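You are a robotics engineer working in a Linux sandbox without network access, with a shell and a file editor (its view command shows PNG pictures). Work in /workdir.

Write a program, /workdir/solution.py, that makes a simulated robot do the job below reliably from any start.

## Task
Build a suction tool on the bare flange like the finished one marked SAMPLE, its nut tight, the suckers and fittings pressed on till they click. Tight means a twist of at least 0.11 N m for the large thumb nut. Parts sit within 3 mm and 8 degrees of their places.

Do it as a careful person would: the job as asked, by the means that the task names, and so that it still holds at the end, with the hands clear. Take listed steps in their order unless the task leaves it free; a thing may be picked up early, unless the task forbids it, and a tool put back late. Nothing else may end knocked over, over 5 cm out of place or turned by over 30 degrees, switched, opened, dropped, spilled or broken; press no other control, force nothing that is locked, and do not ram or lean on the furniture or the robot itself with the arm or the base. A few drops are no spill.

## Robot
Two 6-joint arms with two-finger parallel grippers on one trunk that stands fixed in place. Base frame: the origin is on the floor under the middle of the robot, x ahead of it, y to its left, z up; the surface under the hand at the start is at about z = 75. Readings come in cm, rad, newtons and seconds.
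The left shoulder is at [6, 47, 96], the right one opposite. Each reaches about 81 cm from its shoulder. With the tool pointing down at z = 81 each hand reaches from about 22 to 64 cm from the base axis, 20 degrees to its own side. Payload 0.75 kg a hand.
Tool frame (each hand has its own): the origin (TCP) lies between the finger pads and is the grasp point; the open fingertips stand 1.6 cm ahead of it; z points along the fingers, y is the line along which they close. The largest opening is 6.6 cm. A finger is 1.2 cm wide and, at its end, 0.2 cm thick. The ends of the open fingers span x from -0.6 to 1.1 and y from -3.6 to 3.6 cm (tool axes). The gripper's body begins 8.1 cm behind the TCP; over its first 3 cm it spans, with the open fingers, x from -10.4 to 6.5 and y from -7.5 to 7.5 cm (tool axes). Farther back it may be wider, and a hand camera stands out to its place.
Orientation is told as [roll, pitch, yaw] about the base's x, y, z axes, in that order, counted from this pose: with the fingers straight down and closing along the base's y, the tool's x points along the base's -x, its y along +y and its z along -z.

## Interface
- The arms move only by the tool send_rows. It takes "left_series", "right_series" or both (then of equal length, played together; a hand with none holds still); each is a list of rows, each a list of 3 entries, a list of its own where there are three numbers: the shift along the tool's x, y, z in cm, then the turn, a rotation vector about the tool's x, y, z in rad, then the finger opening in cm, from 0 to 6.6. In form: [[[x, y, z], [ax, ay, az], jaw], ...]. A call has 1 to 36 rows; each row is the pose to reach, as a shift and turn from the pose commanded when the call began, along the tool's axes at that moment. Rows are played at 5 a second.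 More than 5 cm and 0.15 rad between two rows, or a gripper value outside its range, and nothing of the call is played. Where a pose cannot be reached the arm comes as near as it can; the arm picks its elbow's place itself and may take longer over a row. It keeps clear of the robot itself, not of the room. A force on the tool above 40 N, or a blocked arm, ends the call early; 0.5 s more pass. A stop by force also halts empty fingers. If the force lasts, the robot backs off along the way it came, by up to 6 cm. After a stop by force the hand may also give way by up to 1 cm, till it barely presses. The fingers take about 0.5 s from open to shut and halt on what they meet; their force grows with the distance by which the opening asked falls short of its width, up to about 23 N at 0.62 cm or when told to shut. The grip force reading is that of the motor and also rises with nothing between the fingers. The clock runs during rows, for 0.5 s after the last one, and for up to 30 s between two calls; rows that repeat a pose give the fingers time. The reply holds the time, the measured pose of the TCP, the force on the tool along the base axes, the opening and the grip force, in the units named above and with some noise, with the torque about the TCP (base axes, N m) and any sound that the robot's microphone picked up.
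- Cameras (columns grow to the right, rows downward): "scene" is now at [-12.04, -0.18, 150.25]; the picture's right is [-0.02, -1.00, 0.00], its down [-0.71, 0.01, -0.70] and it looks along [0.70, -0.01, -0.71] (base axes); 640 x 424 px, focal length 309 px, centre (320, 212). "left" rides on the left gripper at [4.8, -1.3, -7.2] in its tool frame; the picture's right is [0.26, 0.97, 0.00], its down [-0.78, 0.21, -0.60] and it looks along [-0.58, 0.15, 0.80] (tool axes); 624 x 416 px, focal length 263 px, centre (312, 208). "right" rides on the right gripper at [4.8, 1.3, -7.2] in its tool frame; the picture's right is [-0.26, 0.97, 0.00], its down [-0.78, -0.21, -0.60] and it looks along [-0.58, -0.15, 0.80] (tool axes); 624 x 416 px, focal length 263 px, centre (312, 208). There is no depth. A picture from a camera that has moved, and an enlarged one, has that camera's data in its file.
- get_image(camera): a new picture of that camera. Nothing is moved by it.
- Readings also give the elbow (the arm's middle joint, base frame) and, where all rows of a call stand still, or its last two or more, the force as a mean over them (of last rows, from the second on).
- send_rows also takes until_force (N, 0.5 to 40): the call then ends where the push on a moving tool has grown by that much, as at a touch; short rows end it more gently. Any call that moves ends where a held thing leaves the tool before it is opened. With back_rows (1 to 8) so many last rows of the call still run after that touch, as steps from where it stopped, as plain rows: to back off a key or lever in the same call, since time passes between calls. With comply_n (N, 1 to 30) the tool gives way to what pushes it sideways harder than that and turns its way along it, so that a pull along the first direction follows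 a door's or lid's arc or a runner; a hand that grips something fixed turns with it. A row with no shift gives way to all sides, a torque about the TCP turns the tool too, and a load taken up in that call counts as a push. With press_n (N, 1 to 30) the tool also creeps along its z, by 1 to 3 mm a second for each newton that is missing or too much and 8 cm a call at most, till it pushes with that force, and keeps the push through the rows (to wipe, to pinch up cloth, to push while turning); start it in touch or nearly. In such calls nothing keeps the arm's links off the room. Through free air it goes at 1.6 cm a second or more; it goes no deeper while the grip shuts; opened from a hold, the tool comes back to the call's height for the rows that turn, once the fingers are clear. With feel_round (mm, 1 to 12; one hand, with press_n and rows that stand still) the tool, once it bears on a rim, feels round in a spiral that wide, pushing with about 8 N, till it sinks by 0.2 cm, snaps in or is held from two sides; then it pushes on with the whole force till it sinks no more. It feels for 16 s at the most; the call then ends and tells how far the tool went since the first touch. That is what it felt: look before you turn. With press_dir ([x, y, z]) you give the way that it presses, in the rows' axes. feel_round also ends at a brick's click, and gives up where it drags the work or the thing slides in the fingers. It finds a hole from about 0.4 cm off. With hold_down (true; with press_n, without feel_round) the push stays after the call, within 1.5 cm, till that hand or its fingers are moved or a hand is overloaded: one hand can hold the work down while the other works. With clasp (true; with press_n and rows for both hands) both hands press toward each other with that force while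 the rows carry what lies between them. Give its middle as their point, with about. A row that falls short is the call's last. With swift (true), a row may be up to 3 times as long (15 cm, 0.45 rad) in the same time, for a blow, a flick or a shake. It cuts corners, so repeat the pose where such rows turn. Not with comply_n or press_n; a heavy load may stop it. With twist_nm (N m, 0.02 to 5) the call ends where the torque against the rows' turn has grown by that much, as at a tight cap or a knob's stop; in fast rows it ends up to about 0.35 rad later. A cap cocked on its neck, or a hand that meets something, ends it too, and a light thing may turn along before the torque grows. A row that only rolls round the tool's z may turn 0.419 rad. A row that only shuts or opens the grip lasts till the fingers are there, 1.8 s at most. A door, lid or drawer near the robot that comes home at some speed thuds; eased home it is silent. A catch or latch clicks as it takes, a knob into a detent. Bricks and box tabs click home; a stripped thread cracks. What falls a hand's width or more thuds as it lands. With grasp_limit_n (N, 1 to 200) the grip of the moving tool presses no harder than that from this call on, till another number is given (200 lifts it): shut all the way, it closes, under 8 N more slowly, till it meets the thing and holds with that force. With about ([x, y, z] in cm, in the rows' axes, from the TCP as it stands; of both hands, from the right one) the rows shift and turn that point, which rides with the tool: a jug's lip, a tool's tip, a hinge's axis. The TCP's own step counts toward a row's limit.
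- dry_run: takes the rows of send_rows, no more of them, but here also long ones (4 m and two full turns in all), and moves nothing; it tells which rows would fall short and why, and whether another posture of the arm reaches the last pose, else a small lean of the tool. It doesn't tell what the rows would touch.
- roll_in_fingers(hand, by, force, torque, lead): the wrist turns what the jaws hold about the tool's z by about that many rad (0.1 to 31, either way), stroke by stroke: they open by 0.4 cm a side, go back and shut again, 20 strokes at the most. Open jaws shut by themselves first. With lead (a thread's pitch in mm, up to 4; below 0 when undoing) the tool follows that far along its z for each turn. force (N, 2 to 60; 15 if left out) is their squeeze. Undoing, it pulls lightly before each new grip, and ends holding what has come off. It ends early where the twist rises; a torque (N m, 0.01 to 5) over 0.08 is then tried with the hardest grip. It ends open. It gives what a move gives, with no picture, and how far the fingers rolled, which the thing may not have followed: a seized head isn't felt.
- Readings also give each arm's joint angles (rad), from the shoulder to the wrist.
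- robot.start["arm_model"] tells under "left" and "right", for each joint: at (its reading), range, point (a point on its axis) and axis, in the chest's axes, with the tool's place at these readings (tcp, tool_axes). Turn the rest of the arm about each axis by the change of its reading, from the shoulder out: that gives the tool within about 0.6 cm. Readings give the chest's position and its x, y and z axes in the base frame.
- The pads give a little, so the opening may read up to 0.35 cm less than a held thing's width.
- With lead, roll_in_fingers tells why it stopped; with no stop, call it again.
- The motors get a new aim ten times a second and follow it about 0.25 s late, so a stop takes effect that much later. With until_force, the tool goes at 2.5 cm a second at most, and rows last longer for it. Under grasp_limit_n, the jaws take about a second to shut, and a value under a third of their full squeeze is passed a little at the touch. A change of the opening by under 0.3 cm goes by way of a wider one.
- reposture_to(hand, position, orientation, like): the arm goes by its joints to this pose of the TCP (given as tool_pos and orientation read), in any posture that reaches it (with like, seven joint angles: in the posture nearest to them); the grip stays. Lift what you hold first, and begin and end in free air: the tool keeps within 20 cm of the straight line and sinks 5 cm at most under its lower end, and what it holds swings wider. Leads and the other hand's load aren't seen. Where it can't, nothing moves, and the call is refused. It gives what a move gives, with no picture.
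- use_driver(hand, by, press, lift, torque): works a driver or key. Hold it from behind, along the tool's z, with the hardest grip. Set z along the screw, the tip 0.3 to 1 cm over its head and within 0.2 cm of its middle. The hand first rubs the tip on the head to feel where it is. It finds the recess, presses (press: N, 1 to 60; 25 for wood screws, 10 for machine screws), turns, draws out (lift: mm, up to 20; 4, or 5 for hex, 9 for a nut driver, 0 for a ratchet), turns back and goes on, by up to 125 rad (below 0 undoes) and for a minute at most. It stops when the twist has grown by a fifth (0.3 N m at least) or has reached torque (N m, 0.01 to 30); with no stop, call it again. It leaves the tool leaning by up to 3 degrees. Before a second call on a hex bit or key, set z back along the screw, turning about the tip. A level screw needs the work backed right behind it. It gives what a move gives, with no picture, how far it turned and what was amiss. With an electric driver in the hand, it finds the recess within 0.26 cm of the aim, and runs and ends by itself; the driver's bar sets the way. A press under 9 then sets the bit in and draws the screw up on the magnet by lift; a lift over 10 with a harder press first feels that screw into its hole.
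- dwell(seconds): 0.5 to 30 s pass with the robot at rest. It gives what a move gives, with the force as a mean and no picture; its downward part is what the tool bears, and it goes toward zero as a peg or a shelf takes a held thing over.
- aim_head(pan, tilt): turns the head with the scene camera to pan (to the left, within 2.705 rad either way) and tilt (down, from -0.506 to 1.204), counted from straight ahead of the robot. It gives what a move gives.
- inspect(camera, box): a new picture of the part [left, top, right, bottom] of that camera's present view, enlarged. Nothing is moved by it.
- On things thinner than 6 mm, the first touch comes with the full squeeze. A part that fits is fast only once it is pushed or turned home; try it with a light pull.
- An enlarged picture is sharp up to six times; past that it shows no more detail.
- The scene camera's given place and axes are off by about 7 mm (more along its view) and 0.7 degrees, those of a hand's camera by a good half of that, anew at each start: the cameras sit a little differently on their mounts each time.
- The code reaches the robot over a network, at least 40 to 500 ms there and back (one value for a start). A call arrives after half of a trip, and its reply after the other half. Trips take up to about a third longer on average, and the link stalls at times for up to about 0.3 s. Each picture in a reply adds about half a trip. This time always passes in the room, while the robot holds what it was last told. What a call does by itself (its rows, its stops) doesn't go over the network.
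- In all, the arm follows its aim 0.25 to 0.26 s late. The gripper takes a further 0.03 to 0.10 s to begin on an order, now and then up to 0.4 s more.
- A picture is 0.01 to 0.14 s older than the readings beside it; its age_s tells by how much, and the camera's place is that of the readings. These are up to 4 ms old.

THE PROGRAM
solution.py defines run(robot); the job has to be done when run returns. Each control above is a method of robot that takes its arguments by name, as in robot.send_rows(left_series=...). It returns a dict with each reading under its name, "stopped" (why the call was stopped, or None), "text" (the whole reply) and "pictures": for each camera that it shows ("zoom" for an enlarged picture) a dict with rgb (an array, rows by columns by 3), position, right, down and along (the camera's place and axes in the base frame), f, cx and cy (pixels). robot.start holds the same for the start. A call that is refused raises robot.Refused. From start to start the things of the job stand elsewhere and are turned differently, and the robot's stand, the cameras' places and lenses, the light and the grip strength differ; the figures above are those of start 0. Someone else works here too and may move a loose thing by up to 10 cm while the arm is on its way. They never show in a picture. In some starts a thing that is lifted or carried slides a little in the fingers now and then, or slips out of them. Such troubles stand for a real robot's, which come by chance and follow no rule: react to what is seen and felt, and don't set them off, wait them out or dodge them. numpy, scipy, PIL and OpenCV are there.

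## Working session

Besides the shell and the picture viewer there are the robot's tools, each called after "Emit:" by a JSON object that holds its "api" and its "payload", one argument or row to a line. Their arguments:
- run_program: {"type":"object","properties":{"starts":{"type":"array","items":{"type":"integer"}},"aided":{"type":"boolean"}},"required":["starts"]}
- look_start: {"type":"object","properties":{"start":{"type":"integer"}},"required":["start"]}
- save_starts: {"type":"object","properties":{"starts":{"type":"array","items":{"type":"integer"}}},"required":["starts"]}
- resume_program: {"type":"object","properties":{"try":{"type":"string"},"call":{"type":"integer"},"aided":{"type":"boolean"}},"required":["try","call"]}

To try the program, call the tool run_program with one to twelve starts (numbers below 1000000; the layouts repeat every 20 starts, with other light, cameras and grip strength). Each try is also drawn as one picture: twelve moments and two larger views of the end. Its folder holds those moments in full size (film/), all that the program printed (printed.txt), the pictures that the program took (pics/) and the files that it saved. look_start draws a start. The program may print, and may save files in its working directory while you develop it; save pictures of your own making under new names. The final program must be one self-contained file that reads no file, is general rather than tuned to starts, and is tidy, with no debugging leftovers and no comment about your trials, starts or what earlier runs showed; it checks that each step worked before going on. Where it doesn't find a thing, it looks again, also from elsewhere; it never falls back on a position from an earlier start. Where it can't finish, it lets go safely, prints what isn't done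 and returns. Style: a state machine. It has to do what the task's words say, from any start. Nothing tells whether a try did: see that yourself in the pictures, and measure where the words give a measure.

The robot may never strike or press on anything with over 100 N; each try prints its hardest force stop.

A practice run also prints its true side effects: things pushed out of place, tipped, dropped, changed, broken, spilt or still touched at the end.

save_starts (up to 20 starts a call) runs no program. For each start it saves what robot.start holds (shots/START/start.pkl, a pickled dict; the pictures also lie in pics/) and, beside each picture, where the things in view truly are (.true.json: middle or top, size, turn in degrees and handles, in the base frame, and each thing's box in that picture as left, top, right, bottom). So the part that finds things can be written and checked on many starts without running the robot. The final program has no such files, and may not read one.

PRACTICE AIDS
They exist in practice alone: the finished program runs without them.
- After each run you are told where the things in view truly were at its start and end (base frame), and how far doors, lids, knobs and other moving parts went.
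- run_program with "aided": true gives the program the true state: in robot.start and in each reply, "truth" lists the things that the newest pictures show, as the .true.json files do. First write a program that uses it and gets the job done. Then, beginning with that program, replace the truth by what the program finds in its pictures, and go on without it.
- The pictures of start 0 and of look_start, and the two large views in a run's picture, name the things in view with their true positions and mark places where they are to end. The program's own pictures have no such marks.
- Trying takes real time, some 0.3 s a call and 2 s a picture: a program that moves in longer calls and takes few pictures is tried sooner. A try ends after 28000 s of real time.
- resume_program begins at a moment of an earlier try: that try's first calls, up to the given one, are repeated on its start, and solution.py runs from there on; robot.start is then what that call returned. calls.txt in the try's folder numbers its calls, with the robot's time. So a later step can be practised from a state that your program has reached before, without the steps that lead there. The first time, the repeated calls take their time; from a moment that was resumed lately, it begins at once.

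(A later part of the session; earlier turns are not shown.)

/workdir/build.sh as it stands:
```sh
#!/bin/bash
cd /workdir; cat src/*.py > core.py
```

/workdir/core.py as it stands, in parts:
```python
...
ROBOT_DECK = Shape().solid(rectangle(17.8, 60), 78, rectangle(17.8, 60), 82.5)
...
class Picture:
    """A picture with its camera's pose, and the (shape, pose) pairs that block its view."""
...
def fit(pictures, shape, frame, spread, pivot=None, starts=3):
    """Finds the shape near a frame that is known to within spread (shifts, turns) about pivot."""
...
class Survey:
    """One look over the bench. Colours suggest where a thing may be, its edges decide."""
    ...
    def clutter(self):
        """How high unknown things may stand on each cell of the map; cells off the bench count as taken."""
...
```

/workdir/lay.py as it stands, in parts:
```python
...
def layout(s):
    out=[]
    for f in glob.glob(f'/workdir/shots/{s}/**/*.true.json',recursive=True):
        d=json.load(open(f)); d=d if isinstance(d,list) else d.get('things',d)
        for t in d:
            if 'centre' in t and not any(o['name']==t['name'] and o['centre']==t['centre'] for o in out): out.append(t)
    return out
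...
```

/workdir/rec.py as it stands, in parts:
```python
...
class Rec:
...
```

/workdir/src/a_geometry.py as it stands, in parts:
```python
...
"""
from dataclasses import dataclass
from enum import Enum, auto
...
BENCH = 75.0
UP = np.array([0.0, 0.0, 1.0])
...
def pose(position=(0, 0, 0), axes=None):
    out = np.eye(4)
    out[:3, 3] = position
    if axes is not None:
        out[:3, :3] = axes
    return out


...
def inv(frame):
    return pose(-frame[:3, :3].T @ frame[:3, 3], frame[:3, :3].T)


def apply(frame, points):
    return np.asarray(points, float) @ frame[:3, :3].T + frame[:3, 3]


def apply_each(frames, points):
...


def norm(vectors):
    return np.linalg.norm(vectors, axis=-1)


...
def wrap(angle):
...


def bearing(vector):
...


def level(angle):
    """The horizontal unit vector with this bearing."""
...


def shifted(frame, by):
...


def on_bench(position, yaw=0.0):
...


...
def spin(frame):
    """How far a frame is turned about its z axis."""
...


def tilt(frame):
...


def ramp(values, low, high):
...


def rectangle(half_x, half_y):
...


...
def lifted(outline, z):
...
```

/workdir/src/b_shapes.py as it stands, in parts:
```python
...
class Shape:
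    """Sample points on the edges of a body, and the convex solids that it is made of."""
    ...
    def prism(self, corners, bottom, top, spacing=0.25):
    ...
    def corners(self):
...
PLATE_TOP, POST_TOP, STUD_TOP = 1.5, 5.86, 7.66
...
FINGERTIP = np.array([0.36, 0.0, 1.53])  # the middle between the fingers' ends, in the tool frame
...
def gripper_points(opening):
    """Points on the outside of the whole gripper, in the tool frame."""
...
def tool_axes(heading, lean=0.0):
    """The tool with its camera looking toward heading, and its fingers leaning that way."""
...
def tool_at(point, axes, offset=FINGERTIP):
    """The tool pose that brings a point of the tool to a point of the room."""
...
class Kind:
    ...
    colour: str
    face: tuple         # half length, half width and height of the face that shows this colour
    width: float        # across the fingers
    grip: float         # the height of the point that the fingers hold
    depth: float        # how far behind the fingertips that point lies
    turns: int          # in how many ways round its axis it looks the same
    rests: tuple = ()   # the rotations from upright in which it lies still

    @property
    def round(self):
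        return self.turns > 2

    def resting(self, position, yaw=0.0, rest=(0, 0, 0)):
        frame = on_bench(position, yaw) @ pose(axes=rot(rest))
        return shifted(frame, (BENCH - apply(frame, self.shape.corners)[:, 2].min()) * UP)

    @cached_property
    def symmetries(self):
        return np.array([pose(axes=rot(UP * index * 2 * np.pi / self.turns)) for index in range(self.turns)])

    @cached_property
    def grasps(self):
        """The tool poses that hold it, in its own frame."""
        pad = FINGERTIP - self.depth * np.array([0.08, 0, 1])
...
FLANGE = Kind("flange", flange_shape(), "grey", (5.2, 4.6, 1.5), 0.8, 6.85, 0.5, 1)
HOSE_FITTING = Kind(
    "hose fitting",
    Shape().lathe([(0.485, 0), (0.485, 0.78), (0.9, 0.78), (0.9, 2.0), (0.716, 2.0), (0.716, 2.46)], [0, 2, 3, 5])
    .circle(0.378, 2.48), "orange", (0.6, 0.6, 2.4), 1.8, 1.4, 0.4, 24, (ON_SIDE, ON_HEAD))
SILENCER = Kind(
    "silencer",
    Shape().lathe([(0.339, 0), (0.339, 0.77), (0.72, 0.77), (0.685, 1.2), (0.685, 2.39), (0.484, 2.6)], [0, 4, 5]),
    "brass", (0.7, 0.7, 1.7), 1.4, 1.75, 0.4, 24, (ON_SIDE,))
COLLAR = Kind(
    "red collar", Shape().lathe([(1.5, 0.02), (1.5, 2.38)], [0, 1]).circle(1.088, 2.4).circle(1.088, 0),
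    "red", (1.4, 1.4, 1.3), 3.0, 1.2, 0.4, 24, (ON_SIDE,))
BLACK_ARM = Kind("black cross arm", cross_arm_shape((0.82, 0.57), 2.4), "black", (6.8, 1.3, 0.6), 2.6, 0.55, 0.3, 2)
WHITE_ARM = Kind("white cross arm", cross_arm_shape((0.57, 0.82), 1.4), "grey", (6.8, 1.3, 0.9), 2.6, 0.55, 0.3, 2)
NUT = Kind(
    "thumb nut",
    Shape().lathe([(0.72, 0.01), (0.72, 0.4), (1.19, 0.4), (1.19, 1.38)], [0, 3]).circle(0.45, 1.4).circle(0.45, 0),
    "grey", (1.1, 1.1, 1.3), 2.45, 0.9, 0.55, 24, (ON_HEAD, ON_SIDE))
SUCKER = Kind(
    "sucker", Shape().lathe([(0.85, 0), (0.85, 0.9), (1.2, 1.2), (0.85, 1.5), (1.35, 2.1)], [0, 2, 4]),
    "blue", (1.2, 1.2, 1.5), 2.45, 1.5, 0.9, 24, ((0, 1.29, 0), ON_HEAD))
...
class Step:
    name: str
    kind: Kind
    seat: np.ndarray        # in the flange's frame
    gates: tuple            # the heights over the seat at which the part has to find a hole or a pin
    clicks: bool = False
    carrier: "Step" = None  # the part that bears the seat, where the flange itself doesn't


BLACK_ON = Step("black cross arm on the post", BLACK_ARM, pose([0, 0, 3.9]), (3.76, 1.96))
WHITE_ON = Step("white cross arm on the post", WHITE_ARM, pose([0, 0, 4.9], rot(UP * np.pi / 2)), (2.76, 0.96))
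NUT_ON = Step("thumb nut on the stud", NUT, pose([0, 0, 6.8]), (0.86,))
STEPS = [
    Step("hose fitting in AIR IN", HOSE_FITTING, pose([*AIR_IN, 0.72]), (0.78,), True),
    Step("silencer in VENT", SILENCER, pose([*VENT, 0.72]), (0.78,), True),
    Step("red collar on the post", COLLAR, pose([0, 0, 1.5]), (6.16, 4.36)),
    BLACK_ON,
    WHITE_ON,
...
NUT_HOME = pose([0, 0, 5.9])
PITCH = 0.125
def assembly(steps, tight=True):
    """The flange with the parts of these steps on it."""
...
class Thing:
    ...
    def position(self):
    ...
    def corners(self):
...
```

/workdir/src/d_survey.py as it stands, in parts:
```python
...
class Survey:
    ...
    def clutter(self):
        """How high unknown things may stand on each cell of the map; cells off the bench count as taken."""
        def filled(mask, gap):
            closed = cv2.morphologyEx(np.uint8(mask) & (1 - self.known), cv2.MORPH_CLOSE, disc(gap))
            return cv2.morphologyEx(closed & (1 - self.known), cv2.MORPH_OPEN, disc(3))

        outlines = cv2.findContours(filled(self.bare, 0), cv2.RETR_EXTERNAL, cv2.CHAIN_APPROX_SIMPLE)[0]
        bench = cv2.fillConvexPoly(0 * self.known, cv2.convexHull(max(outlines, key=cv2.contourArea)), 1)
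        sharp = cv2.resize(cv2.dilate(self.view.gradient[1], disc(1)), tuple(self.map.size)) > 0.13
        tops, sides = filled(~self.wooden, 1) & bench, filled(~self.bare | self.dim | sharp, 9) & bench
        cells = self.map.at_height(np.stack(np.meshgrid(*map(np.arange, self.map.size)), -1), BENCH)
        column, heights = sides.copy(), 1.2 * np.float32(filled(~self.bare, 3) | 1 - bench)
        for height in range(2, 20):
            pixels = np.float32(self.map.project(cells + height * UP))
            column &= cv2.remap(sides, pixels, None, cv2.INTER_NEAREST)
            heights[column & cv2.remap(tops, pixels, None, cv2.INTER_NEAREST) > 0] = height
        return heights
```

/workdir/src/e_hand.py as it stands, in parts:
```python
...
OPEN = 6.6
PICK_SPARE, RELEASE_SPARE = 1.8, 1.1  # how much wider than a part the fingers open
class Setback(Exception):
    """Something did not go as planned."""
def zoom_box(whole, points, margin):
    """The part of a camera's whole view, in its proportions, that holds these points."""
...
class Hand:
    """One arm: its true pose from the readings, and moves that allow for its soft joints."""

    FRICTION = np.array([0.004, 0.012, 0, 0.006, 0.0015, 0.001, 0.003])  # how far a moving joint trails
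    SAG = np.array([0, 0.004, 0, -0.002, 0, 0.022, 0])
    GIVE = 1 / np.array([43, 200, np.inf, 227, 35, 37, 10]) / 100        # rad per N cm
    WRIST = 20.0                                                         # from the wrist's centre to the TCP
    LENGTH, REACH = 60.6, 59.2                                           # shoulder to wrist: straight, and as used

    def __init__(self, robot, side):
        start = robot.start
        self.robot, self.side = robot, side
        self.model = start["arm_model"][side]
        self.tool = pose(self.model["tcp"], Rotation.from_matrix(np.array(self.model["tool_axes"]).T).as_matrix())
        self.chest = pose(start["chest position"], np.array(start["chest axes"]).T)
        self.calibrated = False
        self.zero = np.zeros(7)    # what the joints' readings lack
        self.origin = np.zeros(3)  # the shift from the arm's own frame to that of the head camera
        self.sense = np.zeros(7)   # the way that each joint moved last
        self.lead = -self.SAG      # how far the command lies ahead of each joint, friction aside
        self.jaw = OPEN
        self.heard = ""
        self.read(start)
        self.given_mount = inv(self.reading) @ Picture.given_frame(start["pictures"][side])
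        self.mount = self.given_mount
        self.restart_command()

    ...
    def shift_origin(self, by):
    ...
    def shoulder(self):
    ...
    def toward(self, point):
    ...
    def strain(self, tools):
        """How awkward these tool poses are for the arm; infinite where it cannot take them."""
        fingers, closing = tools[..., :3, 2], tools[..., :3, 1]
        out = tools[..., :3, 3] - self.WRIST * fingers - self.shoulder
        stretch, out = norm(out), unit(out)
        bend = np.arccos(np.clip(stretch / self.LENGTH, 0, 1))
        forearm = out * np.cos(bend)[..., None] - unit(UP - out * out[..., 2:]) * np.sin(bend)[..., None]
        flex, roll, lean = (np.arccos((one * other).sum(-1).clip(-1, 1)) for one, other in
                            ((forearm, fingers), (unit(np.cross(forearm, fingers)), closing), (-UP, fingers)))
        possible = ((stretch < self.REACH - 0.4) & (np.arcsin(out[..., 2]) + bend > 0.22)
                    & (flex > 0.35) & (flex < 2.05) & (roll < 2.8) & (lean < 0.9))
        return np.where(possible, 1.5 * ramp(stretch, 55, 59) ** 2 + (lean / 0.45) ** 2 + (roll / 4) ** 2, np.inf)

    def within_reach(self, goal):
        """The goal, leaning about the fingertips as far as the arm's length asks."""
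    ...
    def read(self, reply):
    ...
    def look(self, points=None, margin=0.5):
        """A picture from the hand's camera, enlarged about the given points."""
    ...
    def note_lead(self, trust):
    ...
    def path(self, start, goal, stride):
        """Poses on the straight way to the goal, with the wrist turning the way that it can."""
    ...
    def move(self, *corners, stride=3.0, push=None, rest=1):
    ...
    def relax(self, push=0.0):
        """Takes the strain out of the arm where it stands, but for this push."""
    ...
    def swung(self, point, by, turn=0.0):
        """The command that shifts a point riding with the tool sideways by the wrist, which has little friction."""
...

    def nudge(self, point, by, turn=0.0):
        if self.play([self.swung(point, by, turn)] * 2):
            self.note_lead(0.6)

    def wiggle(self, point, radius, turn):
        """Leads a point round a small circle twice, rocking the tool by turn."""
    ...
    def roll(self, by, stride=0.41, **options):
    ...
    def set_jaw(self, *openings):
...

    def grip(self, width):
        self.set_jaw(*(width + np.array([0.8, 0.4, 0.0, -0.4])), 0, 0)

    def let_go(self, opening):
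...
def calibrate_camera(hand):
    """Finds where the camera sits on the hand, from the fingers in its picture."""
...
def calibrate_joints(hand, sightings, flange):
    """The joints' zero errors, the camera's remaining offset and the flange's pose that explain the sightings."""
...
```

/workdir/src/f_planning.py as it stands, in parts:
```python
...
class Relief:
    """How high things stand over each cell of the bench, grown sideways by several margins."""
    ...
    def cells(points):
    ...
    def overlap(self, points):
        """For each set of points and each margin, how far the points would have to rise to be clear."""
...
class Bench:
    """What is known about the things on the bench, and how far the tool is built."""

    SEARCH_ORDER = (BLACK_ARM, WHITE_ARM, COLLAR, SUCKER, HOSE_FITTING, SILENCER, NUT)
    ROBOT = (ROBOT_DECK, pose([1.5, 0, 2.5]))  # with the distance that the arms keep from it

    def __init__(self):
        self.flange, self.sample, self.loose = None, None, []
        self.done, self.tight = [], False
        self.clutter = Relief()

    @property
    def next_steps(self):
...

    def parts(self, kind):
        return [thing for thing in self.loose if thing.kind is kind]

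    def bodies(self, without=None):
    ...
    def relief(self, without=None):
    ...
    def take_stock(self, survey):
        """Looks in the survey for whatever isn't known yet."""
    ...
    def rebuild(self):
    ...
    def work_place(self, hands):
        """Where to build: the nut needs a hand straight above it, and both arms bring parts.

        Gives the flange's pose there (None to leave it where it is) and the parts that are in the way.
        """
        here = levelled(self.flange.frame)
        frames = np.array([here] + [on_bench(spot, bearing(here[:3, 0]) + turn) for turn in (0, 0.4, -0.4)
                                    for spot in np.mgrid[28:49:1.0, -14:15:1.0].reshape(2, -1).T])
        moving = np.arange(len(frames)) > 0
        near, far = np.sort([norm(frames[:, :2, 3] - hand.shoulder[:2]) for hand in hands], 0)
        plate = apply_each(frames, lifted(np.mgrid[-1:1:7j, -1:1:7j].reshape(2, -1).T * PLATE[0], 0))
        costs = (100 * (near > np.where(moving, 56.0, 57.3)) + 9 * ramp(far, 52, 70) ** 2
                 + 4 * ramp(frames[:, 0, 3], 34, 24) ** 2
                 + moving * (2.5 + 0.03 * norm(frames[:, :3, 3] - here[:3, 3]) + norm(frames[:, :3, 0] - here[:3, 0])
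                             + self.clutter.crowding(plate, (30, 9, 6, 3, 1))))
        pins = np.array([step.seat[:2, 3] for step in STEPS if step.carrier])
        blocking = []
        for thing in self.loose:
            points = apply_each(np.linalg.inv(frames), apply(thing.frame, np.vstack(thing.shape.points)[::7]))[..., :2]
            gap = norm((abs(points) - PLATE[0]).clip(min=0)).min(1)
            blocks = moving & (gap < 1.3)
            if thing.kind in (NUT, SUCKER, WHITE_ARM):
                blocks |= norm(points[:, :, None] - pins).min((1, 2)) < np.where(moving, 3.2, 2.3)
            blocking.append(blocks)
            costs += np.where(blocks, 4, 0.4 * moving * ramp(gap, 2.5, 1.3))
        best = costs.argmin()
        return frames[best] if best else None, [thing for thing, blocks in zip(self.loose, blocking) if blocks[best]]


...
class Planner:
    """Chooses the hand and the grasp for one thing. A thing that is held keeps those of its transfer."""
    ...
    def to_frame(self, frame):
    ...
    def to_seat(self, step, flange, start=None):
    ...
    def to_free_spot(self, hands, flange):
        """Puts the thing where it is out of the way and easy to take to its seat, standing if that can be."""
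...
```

```bash
cd /workdir && cat > src/g_job.py <<'E'
# ---------------------------------------------------------------- the job

SEEN = 0.4            # the share of its edges that a thing has to show
TIGHT = 0.2           # the twist, in N m, to which the nut is turned
MOST_SETBACKS = 25


class State(Enum):
    SURVEY = auto()
    SEARCH = auto()
    CALIBRATE = auto()
    PLAN = auto()
    PICK = auto()
    PUT_DOWN = auto()
    SEAT = auto()
    CHECK = auto()
    TIGHTEN = auto()
    INSPECT = auto()
    RECOVER = auto()
    FINISH = auto()
    END = auto()


class Job:
    """The state machine. Each state is the method of that name, and gives the next state."""

    def __init__(self, robot):
        self.robot = robot
        self.hands = [Hand(robot, side) for side in ("left", "right")]
        self.hand = self.hands[0]  # the one at work
        self.bench = Bench()
        self.transfer = None
        self.holding = False
        self.setbacks = 0
        self.setbacks_at_pick = 0

    def run(self, state=State.SURVEY):
        while state is not State.END:
            try:
                state = getattr(self, state.name.lower())()
            except (Setback, self.robot.Refused) as trouble:
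                print(f"{state.name}: {trouble}")
                self.setbacks += 1
                state = State.RECOVER if self.setbacks < MOST_SETBACKS else State.FINISH

    # states

    def survey(self):
        for hand in self.hands:
            self.withdraw(hand)
        self.robot.aim_head(pan=0, tilt=0.95)
        whole = Picture(self.robot.get_image(camera="scene")["pictures"]["scene"])
        boxes = [zoom_box(whole, lifted(rectangle(15, 18) + [x, y], BENCH), 1) for x in (30, 55) for y in (30, 0, -30)]
        survey = Survey([Picture(self.robot.inspect(camera="scene", box=box)["pictures"]["zoom"]) for box in boxes])
        self.bench.flange = None
        if not self.holding:
            self.bench.sample, self.bench.loose = None, []
        self.bench.take_stock(survey)
        if not self.holding:
            self.bench.clutter = Relief(heights=survey.clutter())
        return State.PLAN

    def search(self):
        """Looks with the hands' cameras for what the head camera has missed."""
        for hand in self.hands:
            self.take_turn(hand)
            side = np.sign(hand.shoulder[1])
            for x, y, heading in ((30, 8, -0.3), (44, 14, -0.4), (36, 26, 0.3), (46, 16, -2.6)):
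                self.travel(hand, pose([x, side * y, 96], tool_axes(side * heading, -0.1)), OPEN)
                self.bench.take_stock(Survey([hand.look()]))
                if not self.bench.missing:
                    return State.PLAN
        raise Setback(f"the {self.bench.missing.name} is nowhere to be seen")

    def calibrate(self):
        hand = self.take_turn(next(hand for hand in self.hands if not hand.calibrated))
        flange = Thing(FLANGE, self.bench.flange.shape, self.bench.flange.frame)
        outward, sightings, mounts = hand.toward(flange.position), [], []
        for turn, lean, height, back in ((0, 0, 15, 3), (0.9, 0, 12, 0), (0, 0.45, 12, 10), (-0.9, 0, 12, 0), (0, 0, 11.5, 2)):
            place = flange.position + height * UP - back * level(outward + turn) - 2 * level(outward)
            self.travel(hand, pose(place, tool_axes(outward + turn, lean)), OPEN, rest=2)
            if len(mounts) < 2:
                mounts.append(calibrate_camera(hand))
                hand.mount = max(mounts, key=lambda mount: mount[0])[1]
            picture = hand.look(flange.corners, 1 if sightings else 2)
            found = fit([picture], flange.shape, flange.frame, [1.2, 1.2, 0.6, 0.05, 0.05, 0.07],
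                        pose(flange.position + 2 * UP))
            if found.share < SEEN:
                raise Setback("the flange is not where it was seen")
            sightings.append((hand.joints, hand.reading, inv(picture.frame) @ found.frame))
            hand.zero, offset, flange.frame = calibrate_joints(hand, sightings, flange.frame)
        hand.mount, hand.calibrated = offset @ hand.mount, True
        hand.shift_origin(self.bench.flange.position * [1, 1, 0] - flange.position * [1, 1, 0])
        return State.PLAN

    def plan(self):
        bench = self.bench
        if bench.missing:
            return State.SEARCH
        if not all(hand.calibrated for hand in self.hands):
            return State.CALIBRATE
        if NUT_ON in bench.done and not bench.tight:
            return State.TIGHTEN
        if not bench.next_steps:
            return State.INSPECT
        transfer = self.plan_for_held() if self.holding else self.plan_work_place() or self.plan_step()
        if not np.isfinite(transfer.cost):
            raise Setback(f"no hand can move the {transfer.thing.kind.name}")
        self.transfer = transfer
        return self.state_with_load() if self.holding else State.PICK

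    def pick(self):
        transfer, thing = self.transfer, self.transfer.thing
        hand = self.take_turn(transfer.hand)
        thing.frame = transfer.start
        self.travel(hand, shifted(thing.frame @ transfer.grasp, 5 * UP), thing.kind.width + PICK_SPARE)
        self.sight(thing, 0.7)
        hand.move(shifted(thing.frame @ transfer.grasp, 2.2 * UP), stride=1.5)
        self.sight(thing, 0.15)
        goal = thing.frame @ transfer.grasp
        hand.move(shifted(goal, 0.6 * UP), stride=0.8)
        hand.move(goal, stride=0.4)
        hand.line_up(apply(goal, FINGERTIP), goal, 0.15)
        held = inv(hand.frame) @ thing.frame
        transfer.grasp = inv(shifted(held, apply(held, thing.kind.grip * UP) * [0, -1, 0]))
        hand.grip(thing.kind)
        self.holding, self.setbacks_at_pick, hand.heard = True, self.setbacks, ""
        hand.rise(1.8, stride=0.6)
        self.sight_held()
        return self.state_with_load()

    def put_down(self):
        self.travel(self.hand, self.goal(1.5))
        with suppress(Setback):
            self.sight_held()
        self.hand.move(self.goal(0.7), stride=1)
        self.hand.move(self.goal(-0.45), stride=0.25, push=0)
        if self.height > 0.6:
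            raise Setback(f"something lies under the {self.transfer.thing.kind.name}")
        self.release()
        self.sight(self.transfer.thing, 0.3)
        return State.PLAN

    def seat(self):
        step = self.transfer.step
        self.travel(self.hand, self.goal(step.gates[0] + 2.5))
        self.sight_seat(0.6)
        for gate in step.gates:
            if not any(self.enter(gate) for _ in range(4)):
                raise Setback(f"the {step.kind.name} does not find its way on")
        if not self.push_home():
            raise Setback(f"the {step.kind.name} does not go home")
        self.release()
        return State.CHECK

    def check(self):
        """Sees where on the flange the last part has come to rest."""
        step, thing = self.transfer.step, self.transfer.thing
        if "snap" not in self.hand.heard:
            frames = (self.find_on_flange(step) for _ in self.views_of_flange())
            frame = next((frame for frame in frames if frame is not None), None)
            if frame is None:
                return State.SURVEY
            thing.frame = frame
            if step.clicks or not step.is_seated(inv(self.bench.flange.frame) @ frame):
                raise Setback(f"the {step.kind.name} is on the flange but not home")
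        self.bench.loose.remove(thing)
        self.bench.done.append(step)
        self.bench.rebuild()
        return State.PLAN

    def tighten(self):
        hand, flange = self.take_turn(self.nearest_hand()), self.bench.flange
        opening = NUT.width + 2

        def over_stud(height):
            axes = tool_axes(hand.toward(flange.position) + hand.ROLL)
            return tool_at(apply(flange.frame, height * UP), axes, FINGERTIP * [0.3, 0, 1])

        self.travel(hand, over_stud(STUD_TOP + 3), opening)
        self.sight(flange, 0.6)
        hand.move(over_stud(STUD_TOP + 1), stride=1)
        for _ in range(16):
            self.sight(flange, 0.25)
            height = self.nut_height()
            goal = over_stud(height + 0.55)
            hand.move(goal, stride=0.4)
            hand.line_up(apply(goal, FINGERTIP), goal, 0.12)
            hand.grip(NUT)
            tight = self.turn_nut(height - NUT_HOME[2, 3])
            hand.relax()
            hand.let_go(opening)
            if tight:
                hand.rise(3.5, push=0)
                self.bench.tight = True
                self.bench.rebuild()
                self.sight(flange, 0.6)
                return State.PLAN
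            hand.roll(-hand.ROLL - hand.joints[6])
        raise Setback("the nut does not get tight")

    def inspect(self):
        return State.FINISH

    def recover(self):
        hand, lost = self.hand, self.holding and not self.hand.holds(self.transfer.thing.kind)
        if lost:
            self.holding = False
        hand.relax()
        if not self.holding and hand.jaw == 0:
            hand.let_go(hand.opening + RELEASE_SPARE)
        hand.rise(2, stride=0.5)
        return State.CHECK if lost and self.transfer.step else State.SURVEY

    def finish(self):
        for hand in self.hands:
            with suppress(Setback, self.robot.Refused):
                self.withdraw(hand)
        left = [step.name for step in STEPS if step not in self.bench.done] + ["nut tightened"] * (not self.bench.tight)
        print("Not done: " + ", ".join(left) if left else "The suction tool is built.")
        return State.END

    # planning

    def state_with_load(self):
        return State.SEAT if self.transfer.step else State.PUT_DOWN

    def nearest_hand(self):
        return min(self.hands, key=lambda hand: norm(self.bench.flange.position - hand.shoulder))

    def plan_work_place(self):
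        """The next transfer that readies the work place, if one is needed."""
        if NUT_ON in self.bench.done:
            return None
        place, blockers = self.bench.work_place(self.hands)
        if blockers:
            keep_free = self.bench.flange.frame if place is None else place
            return Planner(self.bench, self.hands, blockers[0]).to_free_spot(self.hands, keep_free)
        return None if place is None else Planner(self.bench, self.hands, self.bench.flange).to_frame(place)

    def plan_step(self):
        """Pairs the next parts with their seats and begins with the hardest pair."""
        steps, flange = self.bench.next_steps, self.bench.flange.frame
        planners = [Planner(self.bench, self.hands, thing) for thing in self.bench.parts(steps[0].kind)]
        transfers = [[planner.to_seat(step, flange) for step in steps] for planner in planners]
        costs = np.array([[min(transfer.cost, 30) for transfer in row] for row in transfers])
        row, column = max(zip(*linear_sum_assignment(costs)), key=lambda pair: costs[pair])
        options = [transfers[row][column]]
        if options[0].cost > 1.5 * Planner.DETOUR:
            options.append(planners[row].to_free_spot(self.hands, flange))
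        return min(options, key=lambda transfer: transfer.cost)

    def plan_for_held(self):
        planner, flange = Planner(self.bench, self.hands, self.transfer.thing, self.transfer), self.bench.flange.frame
        options = [planner.to_free_spot(self.hands, flange)]
        if self.transfer.step and self.setbacks - self.setbacks_at_pick < 2:
            options.append(planner.to_seat(self.transfer.step, flange))
        return min(options, key=lambda transfer: transfer.cost)

    # moving

    def travel(self, hand, goal, opening=None, rest=1):
        """Takes the hand and its load over everything on the way, and as far down to the goal as is clear."""
        load = self.transfer.thing if self.holding and hand is self.transfer.hand else None
        points = gripper_points(max(hand.opening, opening or 0))
        if load:
            points = np.vstack([points, apply(inv(self.transfer.grasp), np.vstack(load.shape.points))])
        elif opening:
            hand.jaw = opening
        way = np.array([hand.frame] + hand.path(hand.frame, hand.within_reach(goal), 2.0))
        overlaps = [relief.overlap(apply_each(way, points)) for relief in (self.bench.relief(load), self.bench.clutter)]
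        clear = way[:, 2, 3] + np.maximum(*overlaps)[:, -1] + 1.8
        hand.move(*(shifted(frame, max(height - frame[2, 3], 0) * UP)
                    for frame, height in ((way[0], clear.max()), (goal, clear.max()), (goal, clear[-1]))), rest=rest)

    def withdraw(self, hand):
        side = np.sign(hand.shoulder[1])
        if self.holding and hand is self.transfer.hand:
            self.travel(hand, pose([36, 24 * side, BENCH + 8], tool_axes(0)))
            self.transfer.thing.frame = self.held_frame
        elif norm(hand.frame[:3, 3] - [30, 42 * side, 104]) > 4:
            self.travel(hand, pose([30, 42 * side, 104], tool_axes(0)), rest=0)

    def take_turn(self, hand):
        self.withdraw(next(other for other in self.hands if other is not hand))
        self.hand = hand
        return hand

    @property
    def held_frame(self):
        return self.transfer.hand.frame @ inv(self.transfer.grasp)

    @property
    def height(self):
        """How far the held thing is above the end of its transfer."""
        return self.held_frame[2, 3] - self.transfer.end[2, 3]

    def goal(self, height):
        return shifted(self.transfer.end @ self.transfer.grasp, height * UP)

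    def enter(self, gate):
        """Lines the held part up over a hole or a pin and eases it on."""
        hand = self.hand
        hand.move(self.goal(gate + 0.5), stride=1)
        self.sight_seat(0.12)
        hand.line_up(self.transfer.end[:3, 3] + gate * UP, self.goal(gate), 0.09)
        down = shifted(hand.frame, (gate - 0.55 - self.height) * UP)
        for push, radius in ((0, 0.2), (1.5, 0.35), (3, 0.5)):
            hand.move(down, stride=0.25, push=push)
            if self.height > gate - 0.25:
                hand.wiggle(self.held_frame[:3, 3], radius, 0 if self.transfer.thing.kind.round else 0.15 * radius)
            if self.height < gate - 0.25:
                self.sight_seat(0.15)
                break
        return self.height < gate - 0.2

    def push_home(self):
        hand, step = self.hand, self.transfer.step
        for push in (3, 7, 11, 15, 20, 24) if step.clicks else (0, 2, 4, 7):
            if "snap" not in hand.heard:
                hand.rise(-self.height - 0.1, stride=0.3, push=push)
            if "snap" in hand.heard:
                return True
            self.sight_seat(0.15)
            if self.height > 0.12:
                hand.wiggle(self.held_frame[:3, 3], 0.2, 0 if step.kind.round else 0.03)
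            elif not step.clicks:
                return True
        return "snap" in hand.heard

    def release(self):
        thing = self.transfer.thing
        self.hand.relax()
        thing.frame = self.held_frame
        self.hand.let_go(thing.kind.width + RELEASE_SPARE)
        self.holding = False
        self.hand.rise(3, stride=0.8)

    def turn_nut(self, gap):
        hand = self.hand
        hand.relax(push=4)
        if hand.roll(hand.ROLL - hand.joints[6], 0.41 if gap > 2 * PITCH else 0.16, twist_nm=0.1):
            return False
        return gap < 2 * PITCH

    # looking

    def sight(self, thing, spread):
        """Measures a thing on the bench anew, whose place is known to within spread."""
        picture = self.hand.look(thing.corners, 0.3 + 2.5 * spread)
        load = self.transfer.thing if self.holding else None
        if load:
            load.frame = self.held_frame
        picture.blockers += [body for body in self.bench.bodies(thing) if norm(body[1][:3, 3] - thing.position) < 14]
        standing = thing.kind.round and abs(thing.frame[2, 2]) > 0.9
        turn = 1e-4 if standing else 0.4 * spread if thing.kind.round else 0.02 + 0.1 * spread
        rise, lean = (0.15, 0.01) if thing.kind is FLANGE else (0.06, 0.004)
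        found = fit([picture], thing.shape, thing.frame, [spread, spread, rise, lean, lean, turn])
        if found.share < SEEN or norm(found.frame[:3, 3] - thing.position) > 2.5:
            raise Setback(f"the {thing.kind.name} is not where it was seen")
        thing.frame = found.frame
        return picture

    def sight_held(self):
        """Measures how the thing sits in the fingers."""
        thing, hand = self.transfer.thing, self.hand
        if not hand.holds(thing.kind):
            raise Setback(f"the {thing.kind.name} is no longer in the fingers")
        thing.frame = self.held_frame
        picture = hand.look(thing.corners, 0.8)
        spread = np.array([0.15, 0.08, 0.15, 0.03, 0.06, 1e-4 if thing.kind.round else 0.03])
        pivot, fits = self.held_frame @ pose(thing.kind.grip * UP), []
        for scale in (1, 4):
            fits.append(fit([picture], thing.shape, self.held_frame, scale * spread, pivot))
            found = max(fits, key=lambda one: one.share)
            if found.share > 0.65:
                break
        if found.share < SEEN:
            raise Setback(f"the {thing.kind.name} cannot be made out in the fingers")
        self.transfer.grasp = inv(found.frame) @ hand.frame

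    def sight_seat(self, spread):
        """Measures both the held part and its seat."""
        transfer, step, flange = self.transfer, self.transfer.step, self.bench.flange
        self.sight_held()
        picture = self.sight(flange, spread)
        seat = flange.frame @ step.seat
        if step.carrier:
            carrier = self.fit_on_flange(picture, step.carrier, [0.04, 0.04, 0.04, 0.01, 0.01, 0.03])
            if carrier.share > SEEN:
                seat = carrier.frame @ inv(step.carrier.seat) @ step.seat
        transfer.end = min(seat @ step.kind.symmetries, key=lambda end: abs(spin(inv(end) @ transfer.end)))

    def fit_on_flange(self, picture, step, spread, height=0.0):
        flange = self.bench.flange
        others = assembly([other for other in self.bench.done if other is not step], self.bench.tight)
        picture.blockers.append((others, flange.frame))
        found = fit([picture], step.kind.shape, shifted(flange.frame @ step.seat, height * UP), spread)
        picture.blockers.pop()
        return found

    def views_of_flange(self):
        """Takes the hand from one view of the flange to the next."""
        place = self.bench.flange.position
        if norm((self.hand.frame[:3, 3] - place)[:2]) < 8:
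            yield
        for turn in (0.8, -0.8):
            heading = self.hand.toward(place) + turn
            self.travel(self.hand, pose(place + 13 * UP - 5 * level(heading), tool_axes(heading)), OPEN)
            yield

    def find_on_flange(self, step):
        """The pose of this step's part, if it is seen at its seat or on the way there."""
        picture = self.sight(self.bench.flange, 0.4)
        spread = [0.1, 0.1, 0.25, 0.04, 0.04, 1e-4 if step.kind.round else 0.05]
        fits = [self.fit_on_flange(picture, step, spread, height) for height in (0, step.gates[-1])]
        found = max(fits, key=lambda one: one.share)
        return found.frame if found.share > SEEN else None

    def nut_height(self):
        flange = self.bench.flange
        picture = self.hand.look(apply(flange.frame @ NUT_ON.seat, NUT.shape.corners), 1.5)
        found = self.fit_on_flange(picture, NUT_ON, [0.02, 0.02, 0.35, 0.005, 0.005, 1e-4], -0.45)
        if found.share < SEEN:
            raise Setback("the nut cannot be made out on the stud")
        return np.clip((inv(flange.frame) @ found.frame)[2, 3], NUT_HOME[2, 3], NUT_ON.seat[2, 3])


def run(robot):
    Job(robot).run()
E
python3 - <<'E'
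p='/workdir/src/a_geometry.py'; s=open(p).read()
s=s.replace("from dataclasses import dataclass","from contextlib import suppress\nfrom dataclasses import dataclass")
open(p,'w').write(s)
p='/workdir/src/b_shapes.py'; s=open(p).read()
s=s.replace('''where the flange itself doesn't
''','''where the flange itself doesn't

    def is_seated(self, frame):
        """Whether a part with this pose in the flange's frame sits at the seat."""
        miss = inv(self.seat) @ frame
        return norm(miss[:3, 3]) < 0.28 and tilt(miss) < 0.1 and (self.kind.round or abs(np.sin(spin(miss))) < 0.1)
''')
open(p,'w').write(s)
p='/workdir/src/e_hand.py'; s=open(p).read()
s=s.replace('''    def nudge(self, point, by, turn=0.0):
        if self.play([self.swung(point, by, turn)] * 2):
            self.note_lead(0.6)
''','''    def line_up(self, point, goal, tolerance):
        """Nudges the tool till, seen from above, it stands to this point as it would at the goal."""
        for _ in range(3):
            off = self.frame @ inv(goal)
            here, turn = apply(off, point), -spin(off)
            if norm((point - here)[:2]) < tolerance and abs(turn) < 0.02:
                return
            if self.play([self.swung(here, 0.75 * (point - here), turn)] * 2):
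                self.note_lead(0.6)
''')
s=s.replace('''    def grip(self, width):
        self.set_jaw(*(width + np.array([0.8, 0.4, 0.0, -0.4])), 0, 0)
''','''    def holds(self, kind):
        return max(kind.width - 0.9, 0.3) < self.opening < kind.width + 0.4

    def grip(self, kind):
        self.set_jaw(*(kind.width + np.array([0.8, 0.4, 0.0, -0.4])), 0, 0)
        if not self.holds(kind):
            raise Setback(f"the fingers have missed the {kind.name}")
''')
s=s.replace('''    LENGTH, REACH''','''    ROLL = 2.8                                                           # how far the tool rolls either way
    LENGTH, REACH''').replace("(roll < 2.8)","(roll < self.ROLL)")
open(p,'w').write(s)
p='/workdir/src/f_planning.py'; s=open(p).read()
s=s.replace('''    def parts(self, kind):''','''    @property
    def missing(self):
        """The kind of thing that is needed next but hasn't been found."""
        if self.flange is None:
            return FLANGE
        return next((step.kind for step in self.next_steps if not self.parts(step.kind)), None)

    def parts(self, kind):''')
open(p,'w').write(s)
E
./build.sh
cat > dev.py <<'E'
"""dev harness: logging, checkpoints and resume around core.py"""
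import sys,os,time,pickle,traceback,io,json,builtins,shutil
import numpy as np,cv2
cv2.setNumThreads(1)
import core
from core import *
from rec import Rec
import rec
np.set_printoptions(precision=2,suppress=True,linewidth=200)
LOG=open('dev.txt','w'); N=[0]; LAST={}; TRUTH=[]; T0=time.time(); PICS=[0]
def log(*a): print(*[round(float(x),2) if isinstance(x,(float,np.floating)) else x for x in a],file=LOG,flush=True)
NAMES={'flange':'flange','hose fitting':'hose','silencer':'silencer','red collar':'collar','black cross arm':'black cross','white cross arm':'white cross','thumb nut':'nut','sucker':'sucker'}
def tr(name,near=None):
    ts=[t for t in TRUTH if NAMES[name] in t['name']]
    if not ts: return ''
    t=min(ts,key=lambda t:0 if near is None else norm(np.array(t['centre'])-near))
    return 'TRUE %s %s z%.1f tilt%s yaw%s'%(name[:3],t['centre'][:2],t['foot_top_z'][0],t['tilt'],t['yaw'])
class R(Rec):
    def __getattr__(s,name):
        g=Rec.__getattr__(s,name)
        def f(**kw):
            N[0]+=1; r=g(**kw)
            if 'clock' in r: LAST.update(r)
            if r.get('truth'): TRUTH[:]=r['truth']
            if r.get('pictures'): PICS[0]+=1
            x={k:v for k,v in r.items() if not k.startswith(('left_','right_','chest','head','text','truth','pictures','clock','taken')) and 'allow a turn' not in k and v}
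            if x and name=='send_rows': log('      !!',N[0],str(x)[:300])
            return r
        return f
SHARED={f'{n}':v for n,v in vars(core).items() if isinstance(v,Kind)}
SHARED.update({f'step{i}':s for i,s in enumerate(STEPS)}); SHARED.update({n+'shape':v.shape for n,v in list(SHARED.items()) if isinstance(v,Kind)})
class P(pickle.Pickler):
    def persistent_id(s,o):
        if isinstance(o,Rec): return 'robot'
        if isinstance(o,Relief): return ('relief',cv2.imencode('.png',np.uint8(o.layers[...,0].clip(0)*5))[1].tobytes())
        if isinstance(o,(Kind,Step,Shape)): return next((n for n,v in SHARED.items() if v is o),None)
def load_job(path,robot=None):
    class U(pickle.Unpickler):
        def persistent_load(s,i):
            if i=='robot': return robot
            if i[0]=='relief': return Relief(heights=np.float32(cv2.imdecode(np.frombuffer(i[1],np.uint8),0))/5)
            return SHARED[i]
    return U(open(path,'rb')).load()
def hook(cls,name,before=None,after=None):
    if not hasattr(cls,name): return
    f=getattr(cls,name)
    def g(*a,**k):
        if before: before(*a,**k)
        r=f(*a,**k)
        if after: after(r,*a,**k)
        return r
    setattr(cls,name,g)
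SH=[]
def shares():
    s=' '.join('%.2f/%d'%x for x in SH[-4:]); SH.clear(); return s
hook(core,'fit',after=lambda r,*a,**k:SH.append((r.share,r.seen)))
def enter_state(name):
    def f(j):
        os.makedirs('ck',exist_ok=True); P(open(f'ck/{N[0]}_{name}.pkl','wb')).dump(j)
        t=j.transfer; x=''
        if name in('pick','seat','put_down'):
            tool=(t.start if name=='pick' else t.end)@t.grasp
            x='%s %s cost %.1f lean %.0f head %.0f %s -> %s %s'%(t.hand.side,t.thing.kind.name,t.cost,np.degrees(np.arccos(-tool[2,2].clip(-1,1))),np.degrees(wrap(bearing(-tool[:3,0])-t.hand.toward(tool[:3,3]))),t.start[:3,3],t.end[:3,3],t.step.name if t.step else '')
        if name!='plan': log('==',name.upper(),'call',N[0],'t',LAST.get('clock'),'real',int(time.time()-T0),x)
    return f
for s in State:
    if s is not State.END: hook(Job,s.name.lower(),before=enter_state(s.name.lower()))
def deg(f): return np.degrees(np.r_[f[:2,2],bearing(f[:3,0])])
hook(Bench,'take_stock',after=lambda r,b,s:(SH.clear(),log('  stock',b.sample is not None,[(t.kind.name[:5],t.position[:2].round(1).tolist())+((int(np.degrees(tilt(t.frame))),) if tilt(t.frame)>.1 else ()) for t in [b.flange]+b.loose if t])))
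hook(core,'calibrate_joints',after=lambda r,*a:log('  cal',shares(),np.degrees(r[0]),r[2][:2,3]))
hook(Hand,'shift_origin',before=lambda h,by:log('  origin',by,tr('flange')))
for cls in (Job,getattr(core,'Worker',None)):
  if cls is None or (cls is Job and hasattr(core,'Worker')): continue
  hook(cls,'sight',after=lambda r,j,t,s,*a,**k:log('  sight',N[0],t.kind.name[:6],shares(),t.position,deg(t.frame),tr(t.kind.name,t.position)) if not j.holding else None)
  def held(r,j):
    g=inv(j.transfer.grasp); k=j.transfer.thing.kind
    j._h='held %s %s %s w%.2f'%(shares(),apply(g,k.grip*UP),np.degrees(g[:2,2]).round(1),j.hand.opening)
  hook(cls,'sight_held',after=held)
  def err(j):
    d=inv(j.transfer.end)@j.held_frame
    return d[:3,3],deg(d).round(1)
  hook(cls,'sight_seat',after=lambda r,j,s:log('  seat',N[0],j._h,'| fl',shares(),'err',*err(j),'Fz',j.hand.push,tr(j.transfer.thing.kind.name,j.held_frame[:3,3]),tr('flange')))
  hook(cls,'release',before=lambda j:log('  release',N[0],*err(j),'Fz',j.hand.push))
  hook(cls,'nut_height',after=lambda r,j,*a:log('  nut',N[0],shares(),r,tr('thumb nut'),tr('flange')))
  hook(cls,'find_on_flange',after=lambda r,j,s,*a:log('  onflange',s.kind.name,shares(),None if r is None else (inv(j.bench.flange.frame@s.seat)@r)[:3,3],None if r is None else deg(inv(j.bench.flange.frame@s.seat)@r)))
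hook(Job,'pick',after=lambda r,j:log('  ',j._h,'Fz',j.hand.push))
hook(Hand,'wiggle',before=lambda h,p,r,t:log('    wiggle',N[0],r,'z',p[2],'Fz',h.push))
hook(Hand,'line_up',after=lambda r,h,p,g,t:log('    lined',N[0],apply(h.frame@inv(g),p)-p))
hook(Hand,'roll',after=lambda r,h,by,*a,**k:log('    roll',N[0],by,r,'J7',h.joints[6],'tq',h.twist,'Fz',h.push,'w',h.opening,'tip',apply(h.frame,FINGERTIP*[0,0,1])) if by>0 else None)
def pr(*a): log('PRINT',N[0],*a,shares()); builtins.print(*[str(x)[:90] for x in a])
core.print=pr
def run(robot):
    shutil.copy('/workdir/core.py','core_used.txt')
    now=robot.start; robot=R(robot)
    try:
        if now.get('clock',1)>0:
            import resume
            return resume.go(robot,now)
        core.run(robot)
    except Exception:
        log(traceback.format_exc()); print('CRASH',traceback.format_exc()[-300:])
    log('END call',N[0],'t',LAST.get('clock'),'real',int(time.time()-T0),'pics',PICS[0],'cpu',int(time.process_time()))
def resumed(robot,now,folder,ck):
    robot.start=rec.load('/workdir/runs/'+folder)[0][2]; N[0]=int(ck.split('_')[0])
    return load_job(f'/workdir/runs/{folder}/ck/{ck}.pkl',robot)
E
cat > solution.py <<'E'
import sys,os; os.environ['OMP_NUM_THREADS']='1'; os.environ['OPENBLAS_NUM_THREADS']='1'; sys.path.insert(0,'/workdir')
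from dev import run
E
cat > t9.py <<'E'
# offline planning on the true layouts
from core import *
from lay import layout
import pickle,time,sys
np.set_printoptions(precision=1,suppress=True,linewidth=200)
K={'flange':FLANGE,'hose':HOSE_FITTING,'silencer':SILENCER,'collar':COLLAR,'black cross':BLACK_ARM,'white cross':WHITE_ARM,'nut':NUT,'sucker':SUCKER}
def job(s):
    class R: start=pickle.load(open(f'shots/{s}/start.pkl','rb'))
    j=Job(R); b=j.bench
    for h in j.hands: h.calibrated=True
    cl=[]
    for t in layout(s):
        k=next((v for n,v in K.items() if n in t['name']),None); f=on_bench(t['centre'],np.radians(t.get('yaw',0)))
        if k is FLANGE: b.flange=Thing(k,k.shape,f)
        elif k: b.loose.append(Thing(k,k.shape,f))
        elif 'size' in t: cl.append((Shape().prism(rectangle(t['size'][0]/2,t['size'][1]/2),0,t['size'][2]),f))
    b.clutter=Relief(cl); return j
def play(j,out):
    b=j.bench
    for i in range(20):
        try: st=j.plan()
        except Setback as e: out.append(str(e)); break
        if st is State.TIGHTEN: b.tight=True; b.rebuild(); continue
        if st is not State.PICK: out.append(st.name); break
        t=j.transfer; lean=np.degrees(np.arccos(-(t.end@t.grasp)[2,2].clip(-1,1)))
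        out.append('%s%s%s %.0f/%.0f'%(t.hand.side[0].upper(),t.thing.kind.name[:3],'' if t.step else '->'+str(t.end[:2,3]),t.cost,lean))
        if t.step: b.loose.remove(t.thing); b.done.append(t.step); b.rebuild()
        else: t.thing.frame=t.end
if __name__=='__main__':
  for s in range(20):
    t0=time.time(); j=job(s); out=[str(j.bench.flange.position[:2])]; play(j,out)
    print(s,'%.0fs'%(time.time()-t0),*out)
E
python3 t9.py
```

```text
0 2s [45.8  4.5] Lwhi->[28. 19.] 6/0 Lfla->[37.  4.] 0/8 Rhos 6/15 Rsil 0/0 Rred 1/8 Lbla 2/0 Lwhi 2/0 Rthu 1/15 Lsuc 1/8 Rsuc 0/8 Lsuc -0/0 Rsuc -0/0 INSPECT
1 1s [38.6 -0.3] Rhos 1/0 Rsil 1/8 Lred 1/8 Lbla 2/8 no hand can move the white cross arm
2 1s [43.   8.6] Lhos 4/15 Lsil 0/0 Lred 0/0 Lbla 2/0 Lwhi 2/0 Lfla->[36.  0.] 0/8 Rthu 1/0 Lsuc 1/8 Lsuc 0/0 Rsuc -0/0 Rsuc -0/0 INSPECT
3 2s [45.9 -9.7] Rfla->[28.  5.] 0/8 Rhos 1/0 Rsil 2/15 Rred 1/8 Lbla 2/0 Rwhi 2/0 Lthu 0/0 Lsuc 0/0 Lsuc 0/0 Rsuc -0/0 Lsuc -0/0 INSPECT
4 0s [41.3  5.1] Lhos 5/15 SEARCH
5 0s [45.  1.] Lfla->[37.  1.] 1/15 Rhos 1/0 SEARCH
6 1s [28.6  2.7] Rhos 1/0 Rsil 0/0 Lred 0/0 Lbla 2/0 Rwhi 2/0 Rthu 0/0 Lsuc 0/8 Lsuc 0/0 Lsuc 0/0 Lsuc 0/0 INSPECT
7 1s [36.7  2.4] Rhos 2/0 Lsil 0/8 Lred 0/0 Lbla 2/8 Rwhi 4/0 Rthu 1/8 Lsuc 1/15 Rsuc 1/8 Lsuc -0/0 Rsuc -0/0 INSPECT
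8 2s [44.5  0.3] Rsuc->[ 42. -10.] 6/8 Lfla->[29.  2.] 1/15 Lhos 1/0 Rsil 1/15 Lred 1/8 Lbla 2/0 Rwhi 2/0 Rthu 0/0 Lsuc 0/0 Lsuc -0/0 Rsuc -0/0 Rsuc -0/0 INSPECT
9 1s [35.1  9.3] Lhos 5/15 Rsil 3/23 Lred 1/8 Lbla 3/8 Rwhi->[ 27. -10.] 14/8 Lwhi 7/8 Lthu 1/0 Lsuc 1/0 Lsuc 0/0 Lsuc 0/0 Lsuc -0/0 INSPECT
10 1s [46.1  6.5] Lfla->[28. -2.] 0/8 Rhos 5/15 Rsil 0/8 Lred 0/0 Lbla 2/0 Rwhi 2/0 Lthu 1/8 Lsuc 0/0 Rsuc -0/0 Rsuc -0/0 Lsuc -0/0 INSPECT
11 1s [28.9  4.8] Rhos 5/15 Rsil 0/8 Rred 1/8 Lbla 2/0 no hand can move the white cross arm
12 1s [44.2  2.7] Lfla->[37.  3.] 0/8 Rhos 1/0 Rsil 0/8 Lred 1/0 Lbla 2/0 Rwhi 3/0 Lthu 1/0 Lsuc 1/8 Rsuc 0/8 Lsuc -0/0 Rsuc -0/0 INSPECT
13 0s [48.7 -8.2] Rfla->[33. 12.] 2/23 Lhos 2/0 SEARCH
14 1s [34.8 15.4] Lfla->[28. -1.] 0/0 Rhos 2/0 Rsil -0/0 Lred 0/0 Lbla 2/0 Lwhi 8/15 Rthu 1/8 Rsuc 1/8 Lsuc 0/0 Lsuc -0/0 Lsuc -0/0 INSPECT
15 1s [56.5  3.2] Lfla->[31. -5.] 3/30 Rhos 2/0 Lsil 1/15 Lred 1/8 Lbla 2/8 Rwhi 2/0 Rthu 1/15 Lsuc 0/8 Rsuc 0/0 Rsuc 0/0 Lsuc -0/0 INSPECT
16 1s [50.8  0.7] Lfla->[29.  4.] 2/23 Rhos 5/15 Rsil 1/8 Lred 0/0 Lbla 2/0 Rwhi 2/0 Rthu 1/8 Rsuc 7/45 Rsuc 0/8 Lsuc 0/8 Rsuc -0/0 INSPECT
17 1s [41.7  0.3] Lfla->[36.  0.] 0/8 Rhos 1/0 Rsil 0/8 Lred 1/0 Lbla 2/0 Rwhi 3/0 Lthu 1/0 Lsuc 0/8 Rsuc 0/0 Rsuc -0/0 Lsuc -0/0 INSPECT
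18 1s [45.9 -4.6] Rfla->[39. -2.] 0/8 Rhos 5/15 Rsil 0/8 Rred 1/0 Lbla 3/8 Rwhi 2/0 Rthu 1/8 Lsuc 1/8 Rsuc 1/8 Lsuc -0/0 Rsuc -0/0 INSPECT
19 1s [42.4  9.9] Lfla->[41.  4.] 0/0 Lhos 4/15 Lsil 1/8 Lred 0/0 Lbla 2/0 no hand can move the white cross arm
```

```bash
cd /workdir && python3 - <<'E'
p='/workdir/src/f_planning.py'; s=open(p).read()
s=s.replace("pose([1.5, 0, 2.5])","pose([0.8, 0, 0.8])").replace("4 * ramp(frames[:, 0, 3], 34, 24) ** 2","7 * ramp(frames[:, 0, 3], 35, 25) ** 2")
open(p,'w').write(s)
p='/workdir/src/d_survey.py'; s=open(p).read()
s=s.replace('''        return heights
''','''        heights[cells[..., 0] < ROBOT_DECK.corners[:, 0].max()] = 11
        return heights
''')
open(p,'w').write(s)
E
./build.sh; python3 t9.py | sed -n '2p;10p;12p;20p'
```

```text
1 1s [38.6 -0.3] Rhos 1/0 Rsil 1/8 Lred 1/8 Lbla 2/8 Lwhi 16/15 Rthu 1/8 Lsuc 1/15 Rsuc 0/8 Rsuc -0/0 Lsuc -0/0 INSPECT
9 1s [35.1  9.3] Lhos 4/8 Rsil 3/23 Lred 1/8 Lbla 3/8 Rwhi->[ 27. -10.] 11/0 Lwhi 5/8 Lthu 1/8 Lsuc 1/0 Lsuc 0/0 Lsuc 0/0 Lsuc -0/0 INSPECT
11 1s [28.9  4.8] Rhos 5/15 Rsil 0/8 Lred 1/0 Lbla 2/0 Rwhi 6/8 Rthu 1/8 Rsuc 0/8 Lsuc 0/0 Lsuc 0/8 Rsuc -0/0 INSPECT
19 1s [42.4  9.9] Lfla->[41.  4.] 0/0 Lhos 4/15 Lsil 0/8 Lred 0/0 Lbla 2/0 Lwhi 9/15 Rthu 2/15 Lsuc 1/8 Rsuc 0/8 Lsuc -0/0 Lsuc -0/0 INSPECT
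```

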